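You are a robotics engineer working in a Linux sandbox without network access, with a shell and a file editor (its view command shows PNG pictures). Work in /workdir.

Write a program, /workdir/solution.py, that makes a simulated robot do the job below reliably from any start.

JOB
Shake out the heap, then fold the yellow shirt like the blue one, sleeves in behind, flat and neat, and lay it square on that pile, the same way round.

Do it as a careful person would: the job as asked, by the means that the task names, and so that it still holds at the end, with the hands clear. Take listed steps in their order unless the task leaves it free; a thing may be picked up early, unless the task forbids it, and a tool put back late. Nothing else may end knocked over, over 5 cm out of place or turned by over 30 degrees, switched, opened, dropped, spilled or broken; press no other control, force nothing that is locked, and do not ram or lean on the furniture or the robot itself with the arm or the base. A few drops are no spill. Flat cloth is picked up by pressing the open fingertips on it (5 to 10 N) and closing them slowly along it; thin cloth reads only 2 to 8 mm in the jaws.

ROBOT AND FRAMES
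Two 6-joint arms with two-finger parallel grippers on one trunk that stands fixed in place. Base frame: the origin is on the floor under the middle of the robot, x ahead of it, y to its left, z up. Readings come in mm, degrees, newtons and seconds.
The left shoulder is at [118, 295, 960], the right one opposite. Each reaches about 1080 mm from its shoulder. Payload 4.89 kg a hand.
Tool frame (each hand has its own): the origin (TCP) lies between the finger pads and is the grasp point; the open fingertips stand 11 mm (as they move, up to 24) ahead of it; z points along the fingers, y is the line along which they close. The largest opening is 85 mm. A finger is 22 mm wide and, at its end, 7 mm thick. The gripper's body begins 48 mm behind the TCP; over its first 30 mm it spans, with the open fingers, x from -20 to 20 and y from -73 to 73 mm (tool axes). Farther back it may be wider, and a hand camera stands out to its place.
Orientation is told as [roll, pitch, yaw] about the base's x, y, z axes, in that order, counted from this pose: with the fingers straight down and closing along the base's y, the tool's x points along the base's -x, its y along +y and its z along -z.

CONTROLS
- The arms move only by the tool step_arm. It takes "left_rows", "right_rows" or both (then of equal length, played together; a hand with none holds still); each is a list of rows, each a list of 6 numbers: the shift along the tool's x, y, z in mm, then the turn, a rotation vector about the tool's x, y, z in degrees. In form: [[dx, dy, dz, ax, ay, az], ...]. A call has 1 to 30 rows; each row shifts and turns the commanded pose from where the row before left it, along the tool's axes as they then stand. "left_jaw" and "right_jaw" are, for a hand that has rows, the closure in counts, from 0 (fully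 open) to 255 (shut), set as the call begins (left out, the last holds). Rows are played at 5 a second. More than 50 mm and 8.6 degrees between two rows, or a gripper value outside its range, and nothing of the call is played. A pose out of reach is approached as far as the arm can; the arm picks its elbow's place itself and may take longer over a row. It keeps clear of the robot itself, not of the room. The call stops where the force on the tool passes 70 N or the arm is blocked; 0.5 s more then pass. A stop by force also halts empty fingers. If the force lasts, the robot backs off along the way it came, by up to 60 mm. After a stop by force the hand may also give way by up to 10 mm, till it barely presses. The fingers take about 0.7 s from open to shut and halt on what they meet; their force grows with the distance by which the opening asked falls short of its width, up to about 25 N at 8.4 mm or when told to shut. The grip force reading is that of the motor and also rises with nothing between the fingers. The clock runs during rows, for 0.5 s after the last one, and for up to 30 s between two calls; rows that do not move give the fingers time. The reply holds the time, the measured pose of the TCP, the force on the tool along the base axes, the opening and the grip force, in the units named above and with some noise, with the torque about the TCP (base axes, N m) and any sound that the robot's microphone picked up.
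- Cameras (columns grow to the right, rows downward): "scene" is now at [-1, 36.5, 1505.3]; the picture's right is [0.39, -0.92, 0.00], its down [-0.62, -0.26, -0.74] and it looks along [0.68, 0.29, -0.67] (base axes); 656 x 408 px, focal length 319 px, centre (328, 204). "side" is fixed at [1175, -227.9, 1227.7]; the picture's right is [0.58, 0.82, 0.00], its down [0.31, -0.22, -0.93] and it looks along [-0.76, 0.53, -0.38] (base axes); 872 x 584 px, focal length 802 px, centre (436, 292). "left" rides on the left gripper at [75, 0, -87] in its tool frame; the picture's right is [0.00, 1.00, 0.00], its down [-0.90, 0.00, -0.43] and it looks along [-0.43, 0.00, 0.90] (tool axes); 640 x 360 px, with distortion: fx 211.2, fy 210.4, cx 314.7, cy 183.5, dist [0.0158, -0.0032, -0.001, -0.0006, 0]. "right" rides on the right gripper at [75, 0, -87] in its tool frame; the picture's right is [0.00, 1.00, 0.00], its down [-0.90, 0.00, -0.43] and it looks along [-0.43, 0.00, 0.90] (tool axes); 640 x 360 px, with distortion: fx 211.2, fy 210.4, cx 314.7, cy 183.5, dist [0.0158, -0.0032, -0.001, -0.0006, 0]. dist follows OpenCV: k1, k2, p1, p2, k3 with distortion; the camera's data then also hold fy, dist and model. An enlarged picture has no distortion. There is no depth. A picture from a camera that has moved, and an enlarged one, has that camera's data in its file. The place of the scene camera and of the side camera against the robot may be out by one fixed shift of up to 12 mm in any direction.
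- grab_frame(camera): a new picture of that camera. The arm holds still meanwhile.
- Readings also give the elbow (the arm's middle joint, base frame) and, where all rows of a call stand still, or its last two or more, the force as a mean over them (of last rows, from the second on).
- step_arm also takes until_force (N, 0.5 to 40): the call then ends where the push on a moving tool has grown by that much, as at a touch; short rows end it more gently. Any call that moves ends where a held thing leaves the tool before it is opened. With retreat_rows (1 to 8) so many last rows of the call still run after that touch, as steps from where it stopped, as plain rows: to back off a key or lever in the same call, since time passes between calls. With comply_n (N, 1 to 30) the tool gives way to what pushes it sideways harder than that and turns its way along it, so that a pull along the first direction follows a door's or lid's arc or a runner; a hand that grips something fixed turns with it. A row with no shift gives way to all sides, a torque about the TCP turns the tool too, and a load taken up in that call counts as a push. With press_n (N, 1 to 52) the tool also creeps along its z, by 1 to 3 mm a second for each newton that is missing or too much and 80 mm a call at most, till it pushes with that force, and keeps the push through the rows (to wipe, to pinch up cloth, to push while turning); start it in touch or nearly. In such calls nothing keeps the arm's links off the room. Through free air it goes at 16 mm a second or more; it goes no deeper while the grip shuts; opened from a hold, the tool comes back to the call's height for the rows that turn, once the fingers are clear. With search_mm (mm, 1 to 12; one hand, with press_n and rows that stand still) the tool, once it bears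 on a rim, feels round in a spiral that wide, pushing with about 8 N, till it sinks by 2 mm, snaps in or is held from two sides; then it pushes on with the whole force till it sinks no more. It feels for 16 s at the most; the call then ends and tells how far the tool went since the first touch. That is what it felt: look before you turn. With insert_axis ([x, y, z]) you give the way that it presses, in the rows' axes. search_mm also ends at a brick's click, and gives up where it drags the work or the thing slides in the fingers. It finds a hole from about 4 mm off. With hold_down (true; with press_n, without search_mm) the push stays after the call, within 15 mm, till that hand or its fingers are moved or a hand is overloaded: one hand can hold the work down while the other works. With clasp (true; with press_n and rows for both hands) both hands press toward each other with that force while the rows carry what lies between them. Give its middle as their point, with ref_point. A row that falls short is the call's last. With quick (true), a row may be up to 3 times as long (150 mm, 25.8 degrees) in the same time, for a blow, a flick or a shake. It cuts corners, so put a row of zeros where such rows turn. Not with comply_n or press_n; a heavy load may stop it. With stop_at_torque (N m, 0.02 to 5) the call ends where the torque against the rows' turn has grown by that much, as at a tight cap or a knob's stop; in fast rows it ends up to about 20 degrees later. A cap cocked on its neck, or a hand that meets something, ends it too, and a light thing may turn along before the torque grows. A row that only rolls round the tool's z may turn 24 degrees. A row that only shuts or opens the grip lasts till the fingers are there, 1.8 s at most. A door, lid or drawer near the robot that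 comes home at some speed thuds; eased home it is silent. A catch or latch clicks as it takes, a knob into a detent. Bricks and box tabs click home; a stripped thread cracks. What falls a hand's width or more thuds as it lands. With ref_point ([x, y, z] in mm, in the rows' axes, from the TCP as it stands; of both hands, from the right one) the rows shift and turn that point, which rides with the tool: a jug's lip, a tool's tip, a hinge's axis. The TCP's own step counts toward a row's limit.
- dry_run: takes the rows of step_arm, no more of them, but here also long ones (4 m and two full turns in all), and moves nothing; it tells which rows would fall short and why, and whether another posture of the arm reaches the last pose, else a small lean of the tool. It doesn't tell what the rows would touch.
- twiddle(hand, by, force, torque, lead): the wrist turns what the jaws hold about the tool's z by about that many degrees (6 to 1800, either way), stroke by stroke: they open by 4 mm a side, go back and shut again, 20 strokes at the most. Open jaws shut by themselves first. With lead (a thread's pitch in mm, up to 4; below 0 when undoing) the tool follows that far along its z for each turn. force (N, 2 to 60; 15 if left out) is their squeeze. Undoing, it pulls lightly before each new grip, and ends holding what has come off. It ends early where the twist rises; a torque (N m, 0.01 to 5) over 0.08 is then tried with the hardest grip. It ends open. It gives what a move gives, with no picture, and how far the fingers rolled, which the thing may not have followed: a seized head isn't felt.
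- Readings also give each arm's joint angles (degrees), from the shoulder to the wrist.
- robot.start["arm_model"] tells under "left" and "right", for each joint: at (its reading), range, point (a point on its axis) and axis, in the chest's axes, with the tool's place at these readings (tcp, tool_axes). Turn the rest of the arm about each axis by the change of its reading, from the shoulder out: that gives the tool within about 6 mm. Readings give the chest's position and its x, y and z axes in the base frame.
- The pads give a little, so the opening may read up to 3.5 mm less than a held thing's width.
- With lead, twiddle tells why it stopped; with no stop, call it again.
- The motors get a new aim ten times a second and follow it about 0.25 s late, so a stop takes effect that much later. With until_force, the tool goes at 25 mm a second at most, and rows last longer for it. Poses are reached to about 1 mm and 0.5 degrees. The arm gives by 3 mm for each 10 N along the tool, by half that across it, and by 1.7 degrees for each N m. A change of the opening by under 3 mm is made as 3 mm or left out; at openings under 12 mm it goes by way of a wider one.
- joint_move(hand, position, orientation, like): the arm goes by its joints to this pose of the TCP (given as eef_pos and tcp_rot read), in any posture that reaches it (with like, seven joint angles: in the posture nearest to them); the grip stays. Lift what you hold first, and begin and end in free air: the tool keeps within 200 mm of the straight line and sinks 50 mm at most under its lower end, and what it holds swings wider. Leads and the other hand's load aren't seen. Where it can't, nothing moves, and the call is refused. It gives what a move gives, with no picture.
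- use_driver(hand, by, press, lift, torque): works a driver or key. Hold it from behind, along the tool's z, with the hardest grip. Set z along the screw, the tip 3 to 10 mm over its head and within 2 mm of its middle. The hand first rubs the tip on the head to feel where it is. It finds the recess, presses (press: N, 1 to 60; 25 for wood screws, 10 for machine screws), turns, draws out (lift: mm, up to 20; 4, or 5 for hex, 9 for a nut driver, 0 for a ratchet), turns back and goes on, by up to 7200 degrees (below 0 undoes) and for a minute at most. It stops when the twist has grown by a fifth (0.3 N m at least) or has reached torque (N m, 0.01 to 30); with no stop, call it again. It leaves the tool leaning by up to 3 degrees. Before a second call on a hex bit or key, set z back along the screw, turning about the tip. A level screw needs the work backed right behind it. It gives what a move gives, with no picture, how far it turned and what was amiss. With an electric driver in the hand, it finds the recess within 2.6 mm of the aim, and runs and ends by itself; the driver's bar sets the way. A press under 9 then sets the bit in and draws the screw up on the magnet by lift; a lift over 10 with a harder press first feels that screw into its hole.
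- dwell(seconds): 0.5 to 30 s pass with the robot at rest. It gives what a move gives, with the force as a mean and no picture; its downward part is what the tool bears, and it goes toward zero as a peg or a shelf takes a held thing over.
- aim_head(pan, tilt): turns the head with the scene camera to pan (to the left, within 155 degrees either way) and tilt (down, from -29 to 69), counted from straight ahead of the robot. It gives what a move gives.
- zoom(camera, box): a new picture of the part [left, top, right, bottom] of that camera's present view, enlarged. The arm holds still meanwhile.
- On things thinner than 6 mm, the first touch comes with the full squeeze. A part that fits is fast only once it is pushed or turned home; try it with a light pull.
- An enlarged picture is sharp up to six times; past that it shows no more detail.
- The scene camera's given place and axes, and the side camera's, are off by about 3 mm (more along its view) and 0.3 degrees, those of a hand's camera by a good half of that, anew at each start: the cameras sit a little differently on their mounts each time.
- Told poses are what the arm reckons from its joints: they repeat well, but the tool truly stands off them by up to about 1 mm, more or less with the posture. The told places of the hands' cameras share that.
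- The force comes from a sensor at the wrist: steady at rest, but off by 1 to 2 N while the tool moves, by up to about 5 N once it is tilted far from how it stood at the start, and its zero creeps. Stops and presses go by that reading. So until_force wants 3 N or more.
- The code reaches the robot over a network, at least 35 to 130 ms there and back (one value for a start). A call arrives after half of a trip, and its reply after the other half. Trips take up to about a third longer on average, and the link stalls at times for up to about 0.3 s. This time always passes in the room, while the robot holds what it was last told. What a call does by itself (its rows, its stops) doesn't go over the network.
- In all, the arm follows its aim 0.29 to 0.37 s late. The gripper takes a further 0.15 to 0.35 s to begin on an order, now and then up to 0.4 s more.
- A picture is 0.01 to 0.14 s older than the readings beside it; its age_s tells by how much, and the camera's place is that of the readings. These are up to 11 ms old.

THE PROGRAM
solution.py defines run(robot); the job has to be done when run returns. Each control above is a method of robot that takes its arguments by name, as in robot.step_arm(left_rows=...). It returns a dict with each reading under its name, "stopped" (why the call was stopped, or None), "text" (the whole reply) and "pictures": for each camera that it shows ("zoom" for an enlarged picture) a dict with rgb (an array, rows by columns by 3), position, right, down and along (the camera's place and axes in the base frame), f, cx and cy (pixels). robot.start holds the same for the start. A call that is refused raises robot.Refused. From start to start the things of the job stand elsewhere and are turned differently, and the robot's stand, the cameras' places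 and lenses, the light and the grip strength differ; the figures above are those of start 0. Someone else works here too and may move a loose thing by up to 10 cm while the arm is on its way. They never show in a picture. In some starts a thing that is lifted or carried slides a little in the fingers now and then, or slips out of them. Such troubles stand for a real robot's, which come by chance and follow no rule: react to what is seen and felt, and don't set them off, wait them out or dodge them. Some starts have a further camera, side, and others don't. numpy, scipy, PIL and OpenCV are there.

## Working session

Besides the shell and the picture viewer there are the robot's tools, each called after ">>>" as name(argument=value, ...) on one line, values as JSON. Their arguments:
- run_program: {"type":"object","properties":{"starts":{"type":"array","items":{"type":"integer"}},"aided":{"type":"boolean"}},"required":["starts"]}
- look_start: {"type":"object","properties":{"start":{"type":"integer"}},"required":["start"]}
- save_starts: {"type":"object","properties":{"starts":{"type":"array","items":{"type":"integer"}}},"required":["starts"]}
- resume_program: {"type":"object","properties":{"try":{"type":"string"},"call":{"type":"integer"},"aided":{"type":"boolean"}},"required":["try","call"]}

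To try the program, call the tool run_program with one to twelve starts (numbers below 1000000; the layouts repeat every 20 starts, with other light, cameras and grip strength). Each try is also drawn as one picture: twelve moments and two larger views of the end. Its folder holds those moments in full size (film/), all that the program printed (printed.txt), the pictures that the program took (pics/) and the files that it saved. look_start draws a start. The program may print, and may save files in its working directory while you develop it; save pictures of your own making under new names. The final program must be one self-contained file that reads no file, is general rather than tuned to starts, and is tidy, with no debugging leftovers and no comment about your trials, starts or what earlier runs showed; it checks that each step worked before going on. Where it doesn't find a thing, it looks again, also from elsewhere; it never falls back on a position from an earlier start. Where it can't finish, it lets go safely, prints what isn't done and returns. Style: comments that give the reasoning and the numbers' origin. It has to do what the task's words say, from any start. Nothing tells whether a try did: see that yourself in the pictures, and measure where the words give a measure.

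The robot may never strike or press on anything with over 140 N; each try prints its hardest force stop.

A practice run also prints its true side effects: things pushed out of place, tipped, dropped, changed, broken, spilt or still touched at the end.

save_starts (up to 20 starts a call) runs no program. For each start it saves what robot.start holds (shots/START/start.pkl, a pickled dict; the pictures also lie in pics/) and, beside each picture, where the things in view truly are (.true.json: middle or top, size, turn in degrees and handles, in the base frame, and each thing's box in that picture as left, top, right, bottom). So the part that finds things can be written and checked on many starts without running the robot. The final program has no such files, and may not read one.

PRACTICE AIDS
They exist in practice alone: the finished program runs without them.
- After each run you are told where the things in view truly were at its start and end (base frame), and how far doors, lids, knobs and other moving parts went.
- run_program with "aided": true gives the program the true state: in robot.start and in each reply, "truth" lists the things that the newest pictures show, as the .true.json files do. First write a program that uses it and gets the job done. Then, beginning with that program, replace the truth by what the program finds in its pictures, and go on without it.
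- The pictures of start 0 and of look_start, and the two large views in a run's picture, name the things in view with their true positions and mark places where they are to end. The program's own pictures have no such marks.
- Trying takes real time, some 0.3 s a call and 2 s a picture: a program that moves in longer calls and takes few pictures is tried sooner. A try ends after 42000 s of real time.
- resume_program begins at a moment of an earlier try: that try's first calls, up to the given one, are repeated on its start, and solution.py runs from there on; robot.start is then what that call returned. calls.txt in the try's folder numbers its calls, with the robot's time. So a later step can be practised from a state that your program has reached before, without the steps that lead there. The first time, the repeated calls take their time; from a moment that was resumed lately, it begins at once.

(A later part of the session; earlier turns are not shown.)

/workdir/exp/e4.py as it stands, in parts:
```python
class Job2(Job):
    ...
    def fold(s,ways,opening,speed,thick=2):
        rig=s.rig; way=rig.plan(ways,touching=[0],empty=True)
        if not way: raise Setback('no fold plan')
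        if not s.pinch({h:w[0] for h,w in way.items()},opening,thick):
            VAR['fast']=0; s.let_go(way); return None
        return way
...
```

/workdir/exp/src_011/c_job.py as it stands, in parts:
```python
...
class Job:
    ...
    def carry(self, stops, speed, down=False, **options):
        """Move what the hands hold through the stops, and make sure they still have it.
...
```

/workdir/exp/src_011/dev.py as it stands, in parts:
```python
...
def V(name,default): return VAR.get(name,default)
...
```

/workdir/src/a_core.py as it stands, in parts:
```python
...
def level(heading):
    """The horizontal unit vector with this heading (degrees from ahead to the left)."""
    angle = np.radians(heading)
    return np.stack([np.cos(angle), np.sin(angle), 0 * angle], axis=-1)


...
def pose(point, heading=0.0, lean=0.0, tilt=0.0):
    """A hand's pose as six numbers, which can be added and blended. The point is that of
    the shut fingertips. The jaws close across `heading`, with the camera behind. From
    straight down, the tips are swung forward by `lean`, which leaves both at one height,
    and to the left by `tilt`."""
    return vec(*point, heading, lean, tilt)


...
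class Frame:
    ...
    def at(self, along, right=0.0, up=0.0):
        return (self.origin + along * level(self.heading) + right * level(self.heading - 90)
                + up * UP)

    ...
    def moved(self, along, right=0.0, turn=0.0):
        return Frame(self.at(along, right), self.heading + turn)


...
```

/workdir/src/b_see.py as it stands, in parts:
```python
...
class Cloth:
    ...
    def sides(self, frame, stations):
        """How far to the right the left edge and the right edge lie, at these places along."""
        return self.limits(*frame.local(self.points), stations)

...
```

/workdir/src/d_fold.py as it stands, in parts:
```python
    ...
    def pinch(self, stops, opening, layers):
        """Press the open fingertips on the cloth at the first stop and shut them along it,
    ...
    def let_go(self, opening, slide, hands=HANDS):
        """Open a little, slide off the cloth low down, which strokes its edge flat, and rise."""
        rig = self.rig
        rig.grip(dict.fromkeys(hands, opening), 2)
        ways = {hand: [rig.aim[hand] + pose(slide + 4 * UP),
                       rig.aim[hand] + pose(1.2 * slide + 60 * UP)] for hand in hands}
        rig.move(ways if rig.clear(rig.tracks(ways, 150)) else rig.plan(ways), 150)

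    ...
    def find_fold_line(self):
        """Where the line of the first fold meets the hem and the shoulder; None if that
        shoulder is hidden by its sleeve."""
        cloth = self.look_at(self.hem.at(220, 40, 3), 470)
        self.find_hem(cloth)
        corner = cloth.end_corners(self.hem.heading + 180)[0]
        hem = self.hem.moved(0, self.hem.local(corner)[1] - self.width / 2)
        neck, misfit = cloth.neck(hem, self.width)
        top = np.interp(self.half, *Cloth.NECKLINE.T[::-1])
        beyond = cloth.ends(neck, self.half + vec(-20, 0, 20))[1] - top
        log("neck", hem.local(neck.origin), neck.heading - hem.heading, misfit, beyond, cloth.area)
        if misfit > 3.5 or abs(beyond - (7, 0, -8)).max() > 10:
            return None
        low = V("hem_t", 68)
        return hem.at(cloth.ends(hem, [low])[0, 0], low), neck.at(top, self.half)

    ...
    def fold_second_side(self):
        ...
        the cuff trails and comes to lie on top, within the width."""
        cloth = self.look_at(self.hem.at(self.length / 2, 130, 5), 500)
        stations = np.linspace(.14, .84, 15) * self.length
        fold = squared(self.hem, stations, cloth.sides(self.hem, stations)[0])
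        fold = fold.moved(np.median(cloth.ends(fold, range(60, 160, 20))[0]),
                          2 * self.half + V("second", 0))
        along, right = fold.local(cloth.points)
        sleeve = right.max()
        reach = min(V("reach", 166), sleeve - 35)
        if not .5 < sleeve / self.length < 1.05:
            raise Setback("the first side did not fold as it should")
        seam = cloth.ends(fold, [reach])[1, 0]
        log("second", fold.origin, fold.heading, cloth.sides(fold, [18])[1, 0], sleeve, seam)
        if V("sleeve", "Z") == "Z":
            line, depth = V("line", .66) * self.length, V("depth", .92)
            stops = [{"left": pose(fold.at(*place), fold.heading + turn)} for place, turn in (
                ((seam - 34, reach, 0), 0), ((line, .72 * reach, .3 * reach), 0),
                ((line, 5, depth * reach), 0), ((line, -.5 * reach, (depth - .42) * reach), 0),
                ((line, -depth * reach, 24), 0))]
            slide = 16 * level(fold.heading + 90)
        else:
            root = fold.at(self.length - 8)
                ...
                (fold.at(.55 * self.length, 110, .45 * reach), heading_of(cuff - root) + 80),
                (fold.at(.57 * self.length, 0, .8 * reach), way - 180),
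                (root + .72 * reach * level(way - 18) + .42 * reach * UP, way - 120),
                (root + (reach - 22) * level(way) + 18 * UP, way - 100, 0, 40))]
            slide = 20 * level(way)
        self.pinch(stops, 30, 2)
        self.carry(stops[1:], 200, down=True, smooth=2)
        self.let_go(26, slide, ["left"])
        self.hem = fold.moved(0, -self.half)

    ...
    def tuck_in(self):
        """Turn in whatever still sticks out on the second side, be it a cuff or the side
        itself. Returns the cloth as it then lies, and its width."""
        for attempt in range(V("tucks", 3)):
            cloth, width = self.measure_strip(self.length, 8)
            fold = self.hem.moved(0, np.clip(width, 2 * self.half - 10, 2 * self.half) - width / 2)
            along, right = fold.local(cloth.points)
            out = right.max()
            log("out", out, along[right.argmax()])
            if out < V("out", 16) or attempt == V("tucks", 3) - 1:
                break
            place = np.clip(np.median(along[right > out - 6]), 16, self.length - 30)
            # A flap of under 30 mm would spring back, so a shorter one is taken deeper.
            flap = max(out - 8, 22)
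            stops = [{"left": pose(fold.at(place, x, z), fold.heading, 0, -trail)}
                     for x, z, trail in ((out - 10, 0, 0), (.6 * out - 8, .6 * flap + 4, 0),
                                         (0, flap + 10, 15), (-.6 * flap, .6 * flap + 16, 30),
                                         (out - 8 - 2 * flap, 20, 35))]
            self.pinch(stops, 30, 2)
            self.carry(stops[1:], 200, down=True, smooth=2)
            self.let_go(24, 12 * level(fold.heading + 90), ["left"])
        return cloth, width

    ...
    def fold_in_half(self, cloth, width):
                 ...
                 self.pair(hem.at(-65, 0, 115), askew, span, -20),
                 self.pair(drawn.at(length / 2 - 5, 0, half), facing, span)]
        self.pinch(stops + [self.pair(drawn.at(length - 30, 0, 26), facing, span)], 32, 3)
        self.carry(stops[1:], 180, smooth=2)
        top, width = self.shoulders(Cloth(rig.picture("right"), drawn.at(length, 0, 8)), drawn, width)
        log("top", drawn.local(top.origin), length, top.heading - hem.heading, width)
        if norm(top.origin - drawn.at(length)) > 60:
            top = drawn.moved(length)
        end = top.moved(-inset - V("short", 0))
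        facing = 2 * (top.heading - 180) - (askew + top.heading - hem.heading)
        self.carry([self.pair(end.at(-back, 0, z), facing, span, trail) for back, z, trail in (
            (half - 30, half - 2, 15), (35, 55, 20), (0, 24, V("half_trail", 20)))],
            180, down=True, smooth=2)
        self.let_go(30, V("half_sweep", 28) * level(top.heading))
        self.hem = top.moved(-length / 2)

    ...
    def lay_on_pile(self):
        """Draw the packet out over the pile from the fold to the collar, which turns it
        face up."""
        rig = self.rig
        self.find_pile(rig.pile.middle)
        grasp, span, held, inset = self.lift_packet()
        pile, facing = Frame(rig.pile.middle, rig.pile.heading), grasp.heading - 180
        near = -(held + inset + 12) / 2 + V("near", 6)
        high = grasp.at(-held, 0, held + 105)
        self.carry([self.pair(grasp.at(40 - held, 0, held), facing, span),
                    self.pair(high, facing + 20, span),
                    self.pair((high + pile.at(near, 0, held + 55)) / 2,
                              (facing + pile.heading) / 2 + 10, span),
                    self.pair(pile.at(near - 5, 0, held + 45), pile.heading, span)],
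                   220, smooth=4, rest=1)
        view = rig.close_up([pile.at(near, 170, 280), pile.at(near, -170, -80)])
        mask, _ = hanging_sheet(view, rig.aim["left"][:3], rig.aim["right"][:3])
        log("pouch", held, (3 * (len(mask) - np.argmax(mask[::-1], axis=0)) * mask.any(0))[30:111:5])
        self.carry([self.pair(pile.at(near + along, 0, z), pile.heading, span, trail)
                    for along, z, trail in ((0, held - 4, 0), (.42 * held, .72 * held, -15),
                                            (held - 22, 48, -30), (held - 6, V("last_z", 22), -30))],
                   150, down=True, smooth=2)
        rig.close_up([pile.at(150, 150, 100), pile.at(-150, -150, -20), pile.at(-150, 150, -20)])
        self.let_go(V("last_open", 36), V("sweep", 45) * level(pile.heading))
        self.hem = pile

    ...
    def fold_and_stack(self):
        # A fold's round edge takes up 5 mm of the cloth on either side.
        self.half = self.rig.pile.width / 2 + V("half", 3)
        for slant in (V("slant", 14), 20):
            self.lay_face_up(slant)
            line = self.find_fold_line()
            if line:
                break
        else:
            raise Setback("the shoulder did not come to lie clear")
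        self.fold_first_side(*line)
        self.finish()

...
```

View /workdir/v/a.png

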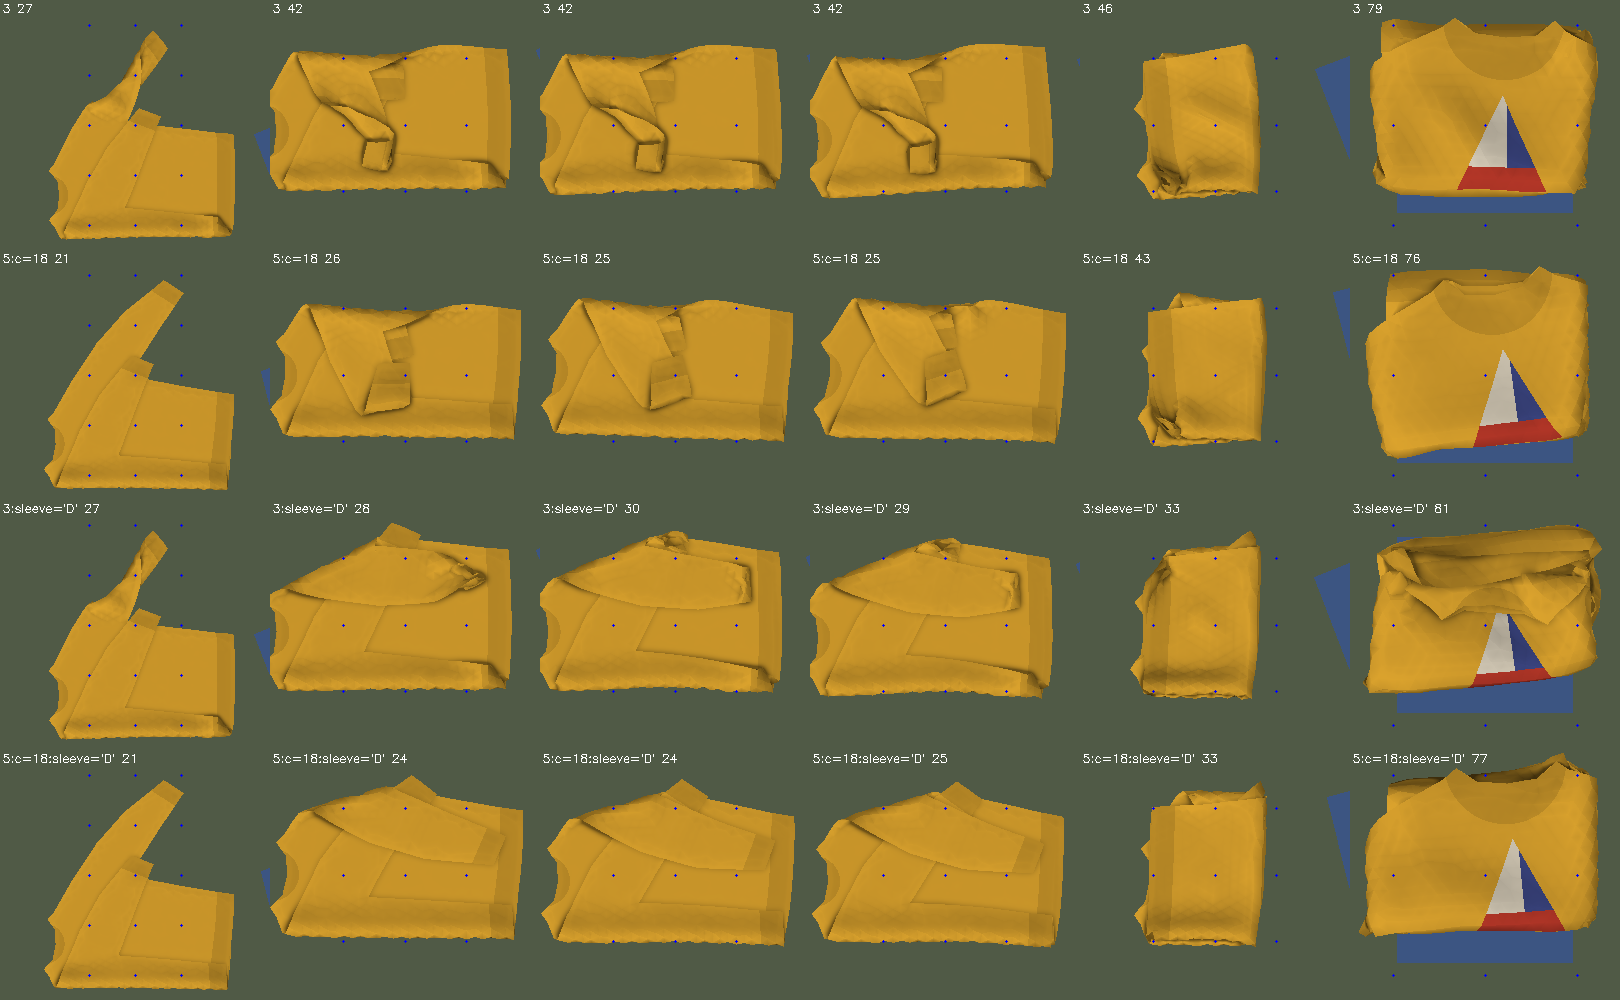

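```bash
cd /workdir; export OMP_NUM_THREADS=1 OPENBLAS_NUM_THREADS=1
python3 - <<'E'
p='/workdir/src/d_fold.py'; s=open(p).read()
s=s.replace('V("hem_t", 68)','V("hem_t", self.half - 2)').replace('V("half", 3)','V("half", -3)').replace('V("reach", 166)','V("reach", 154)').replace('V("near", 6)','V("near", -8)').replace('V("short", 0)','V("short", 6)')
a=s.index('        if V("sleeve", "Z")'); b=s.index('        self.hem = fold.moved(0, -self.half)')
s=s[:a]+'''        flap = np.clip(cloth.sides(fold, [18])[1, 0] - 7, 26, 70)
        line, depth = seam - 32 + V("line", 8), V("depth", 1.0) * reach
        stops = [{"left": pose(fold.at(*left), fold.heading),
                  "right": pose(fold.at(17, corner, z), fold.heading, 0, -trail)}
                 for left, corner, z, trail in (
                     ((seam - 32, reach, 0), cloth.sides(fold, [18])[1, 0] - 7, 0, 0),
                     ((line, .72 * reach, .3 * reach), .65 * flap, .6 * flap, 0),
                     ((line, 0, depth), .2 * flap, flap + 2, 15),
                     ((line, -.53 * depth, .55 * depth), -.55 * flap, .7 * flap + 3, 30),
                     ((line, -depth, 26), -.9 * flap, 14, 40))]
        self.pinch(stops, 30, 2)
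        self.carry(stops[1:], 200, down=True, smooth=2)
        self.let_go(24, 14 * level(fold.heading + 90))
'''+s[b:]
s=s.replace("np.clip(width, 2 * self.half - 10, 2 * self.half) - width / 2)","width / 2)").replace("flap = max(out - 8, 22)","flap = max(out - 8, 28)")
open(p,'w').write(s)
E
rm /tmp/side_*.pkl; time python3 simfin.py 3 5:c=18 "3:reach=140:last=(44,14,8)" "5:c=18:reach=140:last=(46,28,0)"
```

```text
5:c=18 | ok | out 6.51 297.75 | top [336.97, 3.34] 353.9 -0.22 163.21 | left lying [0.0, 0.0] 178.81 170.09 | final [-83.43, 101.38, -84.4, 100.89] 25436.0 [[-69.0, -73.0, 2.0, -27
3 | ok | out 5.41 315.16 | top [331.09, -2.31] 351.01 0.63 171.41 | left lying [0.0, 0.0] 167.3 180.37 | final [-61.53, 107.91, -110.34, 95.8] 26808.0 [[-60.0, -45.0, 27.0, -2
3:reach=140:last=(44,14,8) | ok | out 7.51 13.52 | top [331.08, -11.39] 354.8 2.1 164.46 | left lying [0.0, 0.0] 167.04 166.46 | final [-57.37, 112.11, -96.08, 91.75] 25492.0 [[-53.0, -35.0, 20.0, -4
5:c=18:reach=140:last=(46,28,0) | ok | out 5.08 84.5 | top [339.91, -4.18] 352.98 -0.41 164.68 | left lying [0.0, 0.0] 175.72 170.34 | final [-59.18, 116.42, -88.77, 96.04] 28740.0 [[-45.0, -49.0, -56.0, -
real	3m52.313s
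user	7m18.676s
sys	0m0.309s
```

View /workdir/v/a.png

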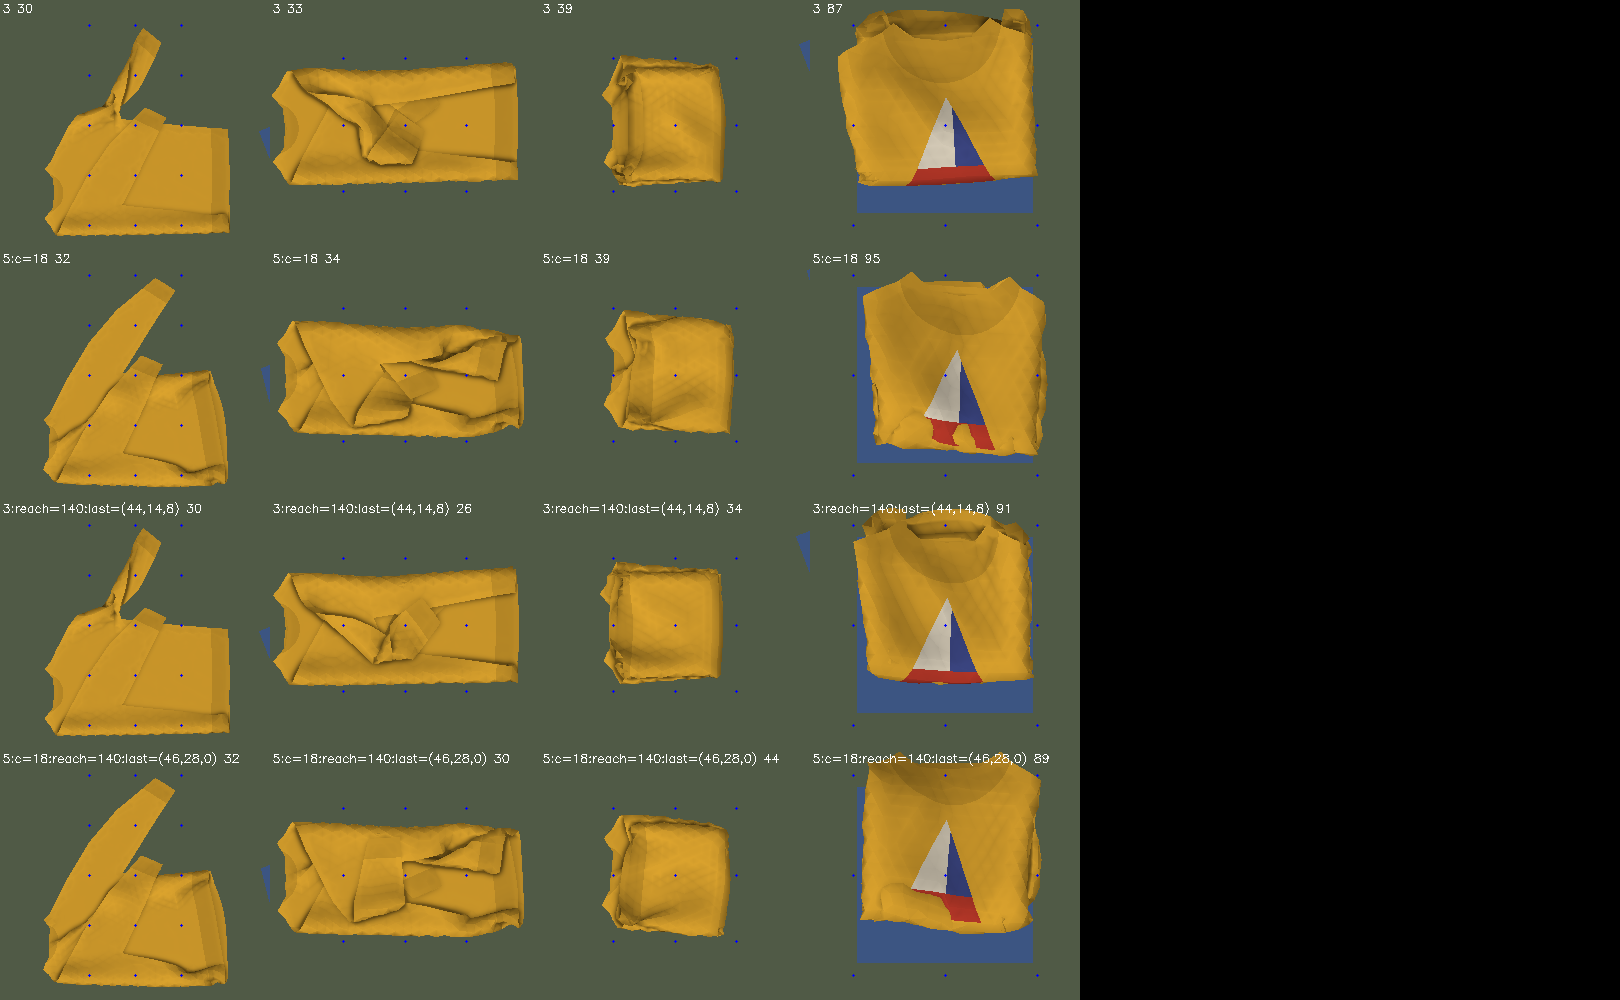

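```bash
cd /workdir && ls && wc -l src/*.py
```

```text
cloth.py
exp
flats.py
free.py
jit.py
mk.sh
mock.py
pics
reach.py
runs
shots
sim.py
simfin.py
simtest.py
solution.py
src
st.py
stack.py
start0
t3.py
t_tips.py
tl.py
v
  329 src/a_core.py
  283 src/b_see.py
  295 src/c_job.py
  409 src/d_fold.py
   43 src/dev.py
    4 src/vars.py
 1363 total
```

```bash
cd /workdir && cat src/a_core.py
```

```text
import itertools

import cv2
import numpy as np
from scipy import ndimage
from scipy.spatial.distance import cdist
from scipy.spatial.transform import Rotation

HANDS = ("left", "right")
SIDE = {"left": 1, "right": -1}
OTHER = {"left": "right", "right": "left"}
UP = np.array([0.0, 0.0, 1.0])
FINGERS_DOWN = np.diag([-1.0, 1.0, -1.0])
TIPS = 24.0  # the shut fingertips stand this far ahead of the TCP
WIDE = 85.0  # the largest opening


class Setback(Exception):
    """A step did not work out; the text says which."""


# ---------------------------------------------------------------- geometry

def vec(*numbers):
    return np.array(numbers, float)


def norm(v):
    return float(np.linalg.norm(v))


def level(heading):
    """The horizontal unit vector with this heading (degrees from ahead to the left)."""
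    angle = np.radians(heading)
    return np.stack([np.cos(angle), np.sin(angle), 0 * angle], axis=-1)


def heading_of(v):
    return np.degrees(np.arctan2(v[..., 1], v[..., 0]))


def nearest(angle, to, period=360):
    """The angle, give or take whole periods, that lies nearest to another."""
    return to + (angle - to + period / 2) % period - period / 2


def at_height(point, z):
    return vec(point[0], point[1], z)


def pose(point, heading=0.0, lean=0.0, tilt=0.0):
    """A hand's pose as six numbers, which can be added and blended. The point is that of
    the shut fingertips. The jaws close across `heading`, with the camera behind. From
    straight down, the tips are swung forward by `lean`, which leaves both at one height,
    and to the left by `tilt`."""
    return vec(*point, heading, lean, tilt)


def half_turned(poses):
    """The same poses of the fingers, with the camera on the other side."""
    return poses * (1, 1, 1, 1, -1, -1) + (0, 0, 0, 180, 0, 0)


def axes_of(poses):
    angles = poses[..., [3, 5, 4]] * (1, 1, -1)
    return Rotation.from_euler("ZXY", angles, degrees=True).as_matrix() @ FINGERS_DOWN


def ahead(start, distance):
    """The pose that far on along the fingers."""
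    return start + pose(distance * axes_of(start)[:, 2])


class Frame:
    """A place and a heading. On the shirt: the hem's middle, and the way to the collar."""

    def __init__(self, origin, heading):
        self.origin, self.heading = origin, float(heading)

    def at(self, along, right=0.0, up=0.0):
        return (self.origin + along * level(self.heading) + right * level(self.heading - 90)
                + up * UP)

    def local(self, points):
        return [(points - self.origin) @ level(self.heading - angle) for angle in (0, 90)]

    def moved(self, along, right=0.0, turn=0.0):
        return Frame(self.at(along, right), self.heading + turn)


def shoulder(hand):
    """Where the arm's first two axes cross, after arm_model."""
    return vec(60, 420 * SIDE[hand], 960)


class Postures:
    """An arm's elbow-up postures for a list of poses. The lengths are those of arm_model."""

    # Balls that cover the arm: two knuckles, the camera and the gripper's body (tool axes,
    # from the fingertips), then two on the wrist, four on the forearm, four on the upper arm.
    ON_HAND = np.array([(0, 45, -86), (0, -45, -86), (72, 0, -124), (0, 0, -149), (0, 0, -209)])
    RADII = np.array([26, 26, 30, 42, 42] + [58] * 6 + [70] * 3 + [90])

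    def __init__(self, hand, poses):
        points, axes, base = poses[:, :3], axes_of(poses), shoulder(hand)
        flange = points - (242 + TIPS) * axes[..., 2]
        radius = np.maximum(np.hypot(*(flange - base).T[:2]), 135)
        heading = heading_of(flange - base) + SIDE[hand] * np.degrees(np.arcsin(134 / radius))
        out, across = level(heading), level(heading + 90)
        link = np.cross(axes[..., 2], across)
        freedom = np.linalg.norm(link, axis=1)
        link /= np.maximum(freedom, 1e-6)[:, None]
        wrist = flange - 100 * link
        forward, above = np.sum((wrist - base) * out, axis=1), wrist[:, 2] - base[2]
        self.stretch = np.hypot(forward, above)
        cosine = (425 ** 2 + self.stretch ** 2 - 392 ** 2) / (2 * 425 * self.stretch)
        rise = (np.arctan2(above, forward) + np.arccos(np.clip(cosine, -1, 1)))[:, None]
        elbow = base + 425 * (np.cos(rise) * out + np.sin(rise) * UP)
        forearm_end = wrist + 127 * SIDE[hand] * across
        self.balls = np.stack([points + axes @ ball for ball in self.ON_HAND] + [flange, wrist]
                              + [forearm_end + share * (elbow - forearm_end)
                                 for share in (0, .2, .45, .7)]
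                              + [base - 138 * SIDE[hand] * across + share * (elbow - base)
                                 for share in (.25, .5, .75, 1)], axis=1)
        roll = np.degrees(np.arccos(np.clip(-np.sum(link * axes[..., 0], axis=1), -1, 1)))
        # Short of the straight arm (817 mm), the folded one, the wrist's singular posture
        # and the end of its roll (172 degrees).
        self.reachable = (self.stretch < 809) & (self.stretch > 170) & (freedom > .3) & (roll < 169)
        self.easy = (self.stretch < 796) & (self.stretch > 190) & (freedom > .45) & (roll < 160)

    @classmethod
    def gaps(cls, first, second):
        """The clearance between each of one arm's postures and each of the other's."""
        apart = cdist(first.reshape(-1, 3), second.reshape(-1, 3))
        apart = apart.reshape(len(first), -1, len(second), len(cls.RADII))
        return ((apart - cls.RADII).min(3) - cls.RADII[:, None]).min(1)


# ---------------------------------------------------------------- moving

class Rig:
    """The robot, moved by poses in the base frame, clear of the table and the pile."""

    def __init__(self, robot):
        self.robot = robot
        self.reading = robot.start
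        self.aim = {hand: self.measured(hand) for hand in HANDS}
        self.table = -np.inf  # the table's height, once it has been felt
        self.pile = None
        self.overview = None

    def measured(self, hand):
        swing = Rotation.from_euler("xyz", self.reading[hand + "_tcp_rot"], degrees=True)
        heading, tilt, pitch = swing.as_euler("ZXY", degrees=True)
        tcp = vec(*self.reading[hand + "_eef_pos"])
        heading = nearest(heading, heading_of(tcp - shoulder(hand)))
        return ahead(pose(tcp, heading, -pitch, tilt), TIPS)

    def opening(self, hand):
        return self.reading[hand + "_gripper_width"]

    def holds(self, *hands):
        """Shut on nothing the jaws read 0; one layer of cloth is about a millimetre."""
        return all(0.6 < self.opening(hand) < 38 for hand in hands)

    def headroom(self, balls):
        """For each posture, how far the arm behind the fingers is from the table and pile."""
        room = balls[..., 2] - self.table
        if self.pile:
            above = np.maximum(balls[..., 2] - self.pile.middle[2], 0)
            room = np.minimum(room, np.hypot(self.pile.distance(balls), above))
        return (room - Postures.RADII).min(1)

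    def settle(self, wishes, touching=False):
        """The poses that lean least from the wished ones while both arms reach and stay
        clear, and the sum of the squared leans. Hands that are touching get no further
        tilt, as that would lift one fingertip."""
        changes = np.array([pose((0, 0, 0), 0, lean, tilt) for lean in range(-72, 73, 6)
                            for tilt in ([0] if touching else range(-45, 46, 15))
                            if abs(lean) <= 48 or not touching])
        costs = changes[:, 4] ** 2 + 2 * changes[:, 5] ** 2
        choices = []
        for hand, wish in wishes.items():
            arm = Postures(hand, wish + changes)
            good = np.flatnonzero(arm.easy & (self.headroom(arm.balls) > 6))
            good = good[np.argsort(costs[good], kind="stable")[:36]]
            if not len(good):
                return None, np.inf
            choices.append((good, arm.balls[good]))
        total = costs[choices[0][0]]
        if len(choices) == 2:
            total = total[:, None] + costs[choices[1][0]]
            total[Postures.gaps(choices[0][1], choices[1][1]) < 12] = np.inf
        best = np.unravel_index(np.argmin(total), total.shape)
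        return {hand: wishes[hand] + changes[good[index]]
                for hand, (good, _), index in zip(wishes, choices, best)}, total[best]

    def plan(self, ways, touching=(), empty=False):
        """Settle each stop of the hands' ways; `touching` numbers the stops on the cloth.
        Hands that are still empty may do it all turned half round. None if nothing fits."""
        best, least = None, np.inf
        for turns in itertools.product({False, empty}, repeat=len(ways)):
            turned = {}
            for (hand, way), turn in zip(ways.items(), turns):
                turned[hand] = way = half_turned(np.array(way)) if turn else np.array(way)
                about = heading_of(way[0, :3] - shoulder(hand)) if empty else self.aim[hand][3]
                way[:, 3] += nearest(way[0, 3], about) - way[0, 3]
            # A wrist that has far to roll costs time: 90 degrees count as 13 of lean.
            cost = sum(2 * abs(way[0, 3] - self.aim[hand][3]) for hand, way in turned.items())
            stops = []
            for index, wishes in enumerate(zip(*turned.values())):
                stop, price = self.settle(dict(zip(ways, wishes)), index in touching)
                stops.append(stop)
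                cost += price * (1 if index in touching else .2)
                if cost >= least:
                    break
            else:
                best, least = {hand: [stop[hand] for stop in stops] for hand in ways}, cost
        return best

    def tracks(self, ways, speed, smooth=1, wait=0, rest=0):
        """One pose a row for each hand, in step through the stops at up to `speed` mm/s.
        `smooth` averages the progress over so many rows: over one period of its swing,
        that leaves hanging cloth at rest. `wait` and `rest` rows stand still at the
        beginning and at the end."""
        legs = max(len(way) for way in ways.values())
        ways = {hand: np.array([self.aim[hand], *way] + [way[-1]] * (legs - len(way)))
                for hand, way in ways.items()}
        steps = np.diff(np.array(list(ways.values())), axis=1)
        turning = np.abs(steps[..., 3:]).sum(2)
        # The TCP's step counts, which a turn about the tips adds to: 0.42 mm a degree.
        rows = np.maximum(np.linalg.norm(steps[..., :3], axis=2) * 5 / speed,
                          turning / (22 if speed > 230 else 8.4)).max(0)
        marks = np.concatenate([[0], np.cumsum(np.maximum(rows, 1e-3))])
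        count = int(np.ceil(marks[-1]))
        pace = np.convolve(np.full(count, marks[-1] / count), np.full(smooth, 1 / smooth))
        progress = np.cumsum(np.pad(pace, (wait, rest)))
        return {hand: np.stack([np.interp(progress, marks, column) for column in way.T], axis=1)
                for hand, way in ways.items()}

    def clear(self, tracks):
        """Whether the arms can follow the tracks without meeting anything."""
        count = len(next(iter(tracks.values())))
        arms = {hand: Postures(hand, tracks.get(hand, np.tile(self.aim[hand], (count, 1))))
                for hand in HANDS}
        return (Postures.gaps(arms["left"].balls, arms["right"].balls).diagonal().min() > -4
                and all(arms[hand].reachable.all() and self.headroom(arms[hand].balls).min() > 0
                        for hand in tracks))

    def play(self, tracks, jaws=None, pressing=False, **options):
        """Play the tracks; `jaws` gives openings in mm. Tells whether the hands got to the end."""
        for first in range(0, len(next(iter(tracks.values()))), 30):
            order = dict(options)
            for hand, track in tracks.items():
                poses = np.array([self.aim[hand], *track[first:first + 30]])
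                axes = axes_of(poses)
                back = axes[:-1].transpose(0, 2, 1)
                shifts = back @ np.diff(poses[:, :3] - TIPS * axes[..., 2], axis=0)[..., None]
                turns = Rotation.from_matrix(back @ axes[1:]).as_rotvec(degrees=True)
                order[hand + "_rows"] = np.hstack([shifts[..., 0], turns]).tolist()
                self.aim[hand] = poses[-1]
                if jaws and hand in jaws:
                    order[hand + "_jaw"] = int(round(255 * (1 - jaws[hand] / WIDE)))
            self.reading = self.robot.step_arm(**order)
            arrived = not self.reading["stopped"]
            for hand in tracks:
                # Rows count from the commanded pose. That is the aim unless the call was cut
                # short; under a push it lies deeper than the hand by what the arm gives.
                now = self.measured(hand)
                now[3] = nearest(now[3], self.aim[hand][3])
                miss, twist = norm((now - self.aim[hand])[:3]), norm((now - self.aim[hand])[3:])
                if "press_n" in options and not self.reading["stopped"]:
                    self.aim[hand] = ahead(now, .35 * options["press_n"])
                elif self.reading["stopped"] or twist > 2 or miss > (12 if pressing else 2.5):
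                    self.aim[hand] = now
                arrived = arrived and miss < 20 and twist < 8
            if not arrived:
                return False
        return True

    def repaired(self, ways):
        """The ways, if need be with settled stops put in between till they are clear."""
        for _ in range(3):
            if not ways or self.clear(self.tracks(ways, 240)):
                return ways
            ways = self.plan({hand: [stop for last, coming in zip([self.aim[hand], *way], way)
                                     for stop in ((last + coming) / 2, coming)]
                              for hand, way in ways.items()})
        return None

    def move(self, ways, speed=230, jaws=None, smooth=1, wait=0, rest=0, **options):
        """Move the hands through their stops. Tells whether they got to the end."""
        ways = self.repaired(ways)
        if not ways:
            raise Setback("the arms found no clear way")
        if speed > 230:
            options["quick"] = True
        return self.play(self.tracks(ways, speed, smooth, wait, rest), jaws, **options)

    def travel(self, ways, jaws=None):
        """Take empty hands along their ways: together if that is clear, else in turns."""
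        for first in (None, *ways):
            order = {hand: way if not first else way + [way[-1]] if hand == first else
                     [way[0]] + way for hand, way in ways.items()}
            if self.clear(self.tracks(order, 240)):
                return self.move(order, 620, jaws)
        return self.move(ways, 620, jaws)

    def grip(self, jaws, rows=5, **options):
        """Set the openings. Five rows cover the gripper's delay and its stroke."""
        sway = np.outer(np.arange(rows)[::-1] % 2, pose((.3, 0, 0)))
        self.play({hand: self.aim[hand] + sway for hand in jaws}, jaws, **options)

    def picture(self, camera):
        return View(self.robot.grab_frame(camera=camera)["pictures"][camera])

    def turn_head(self, pan, tilt):
        self.robot.aim_head(pan=float(pan), tilt=float(tilt))
        self.overview = self.picture("scene")

    def close_up(self, points):
        """An enlarged picture from the head that takes in all these points."""
        pixels = self.overview.pixels(np.array(points))
        size = vec(*self.overview.rgb.shape[1::-1])
        low, high = np.clip(pixels.min(0), 0, size - 40), np.clip(pixels.max(0), 40, size)
        box = [int(number) for number in (*low, *high)]
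        return View(self.robot.zoom(camera="scene", box=box)["pictures"]["zoom"])
```

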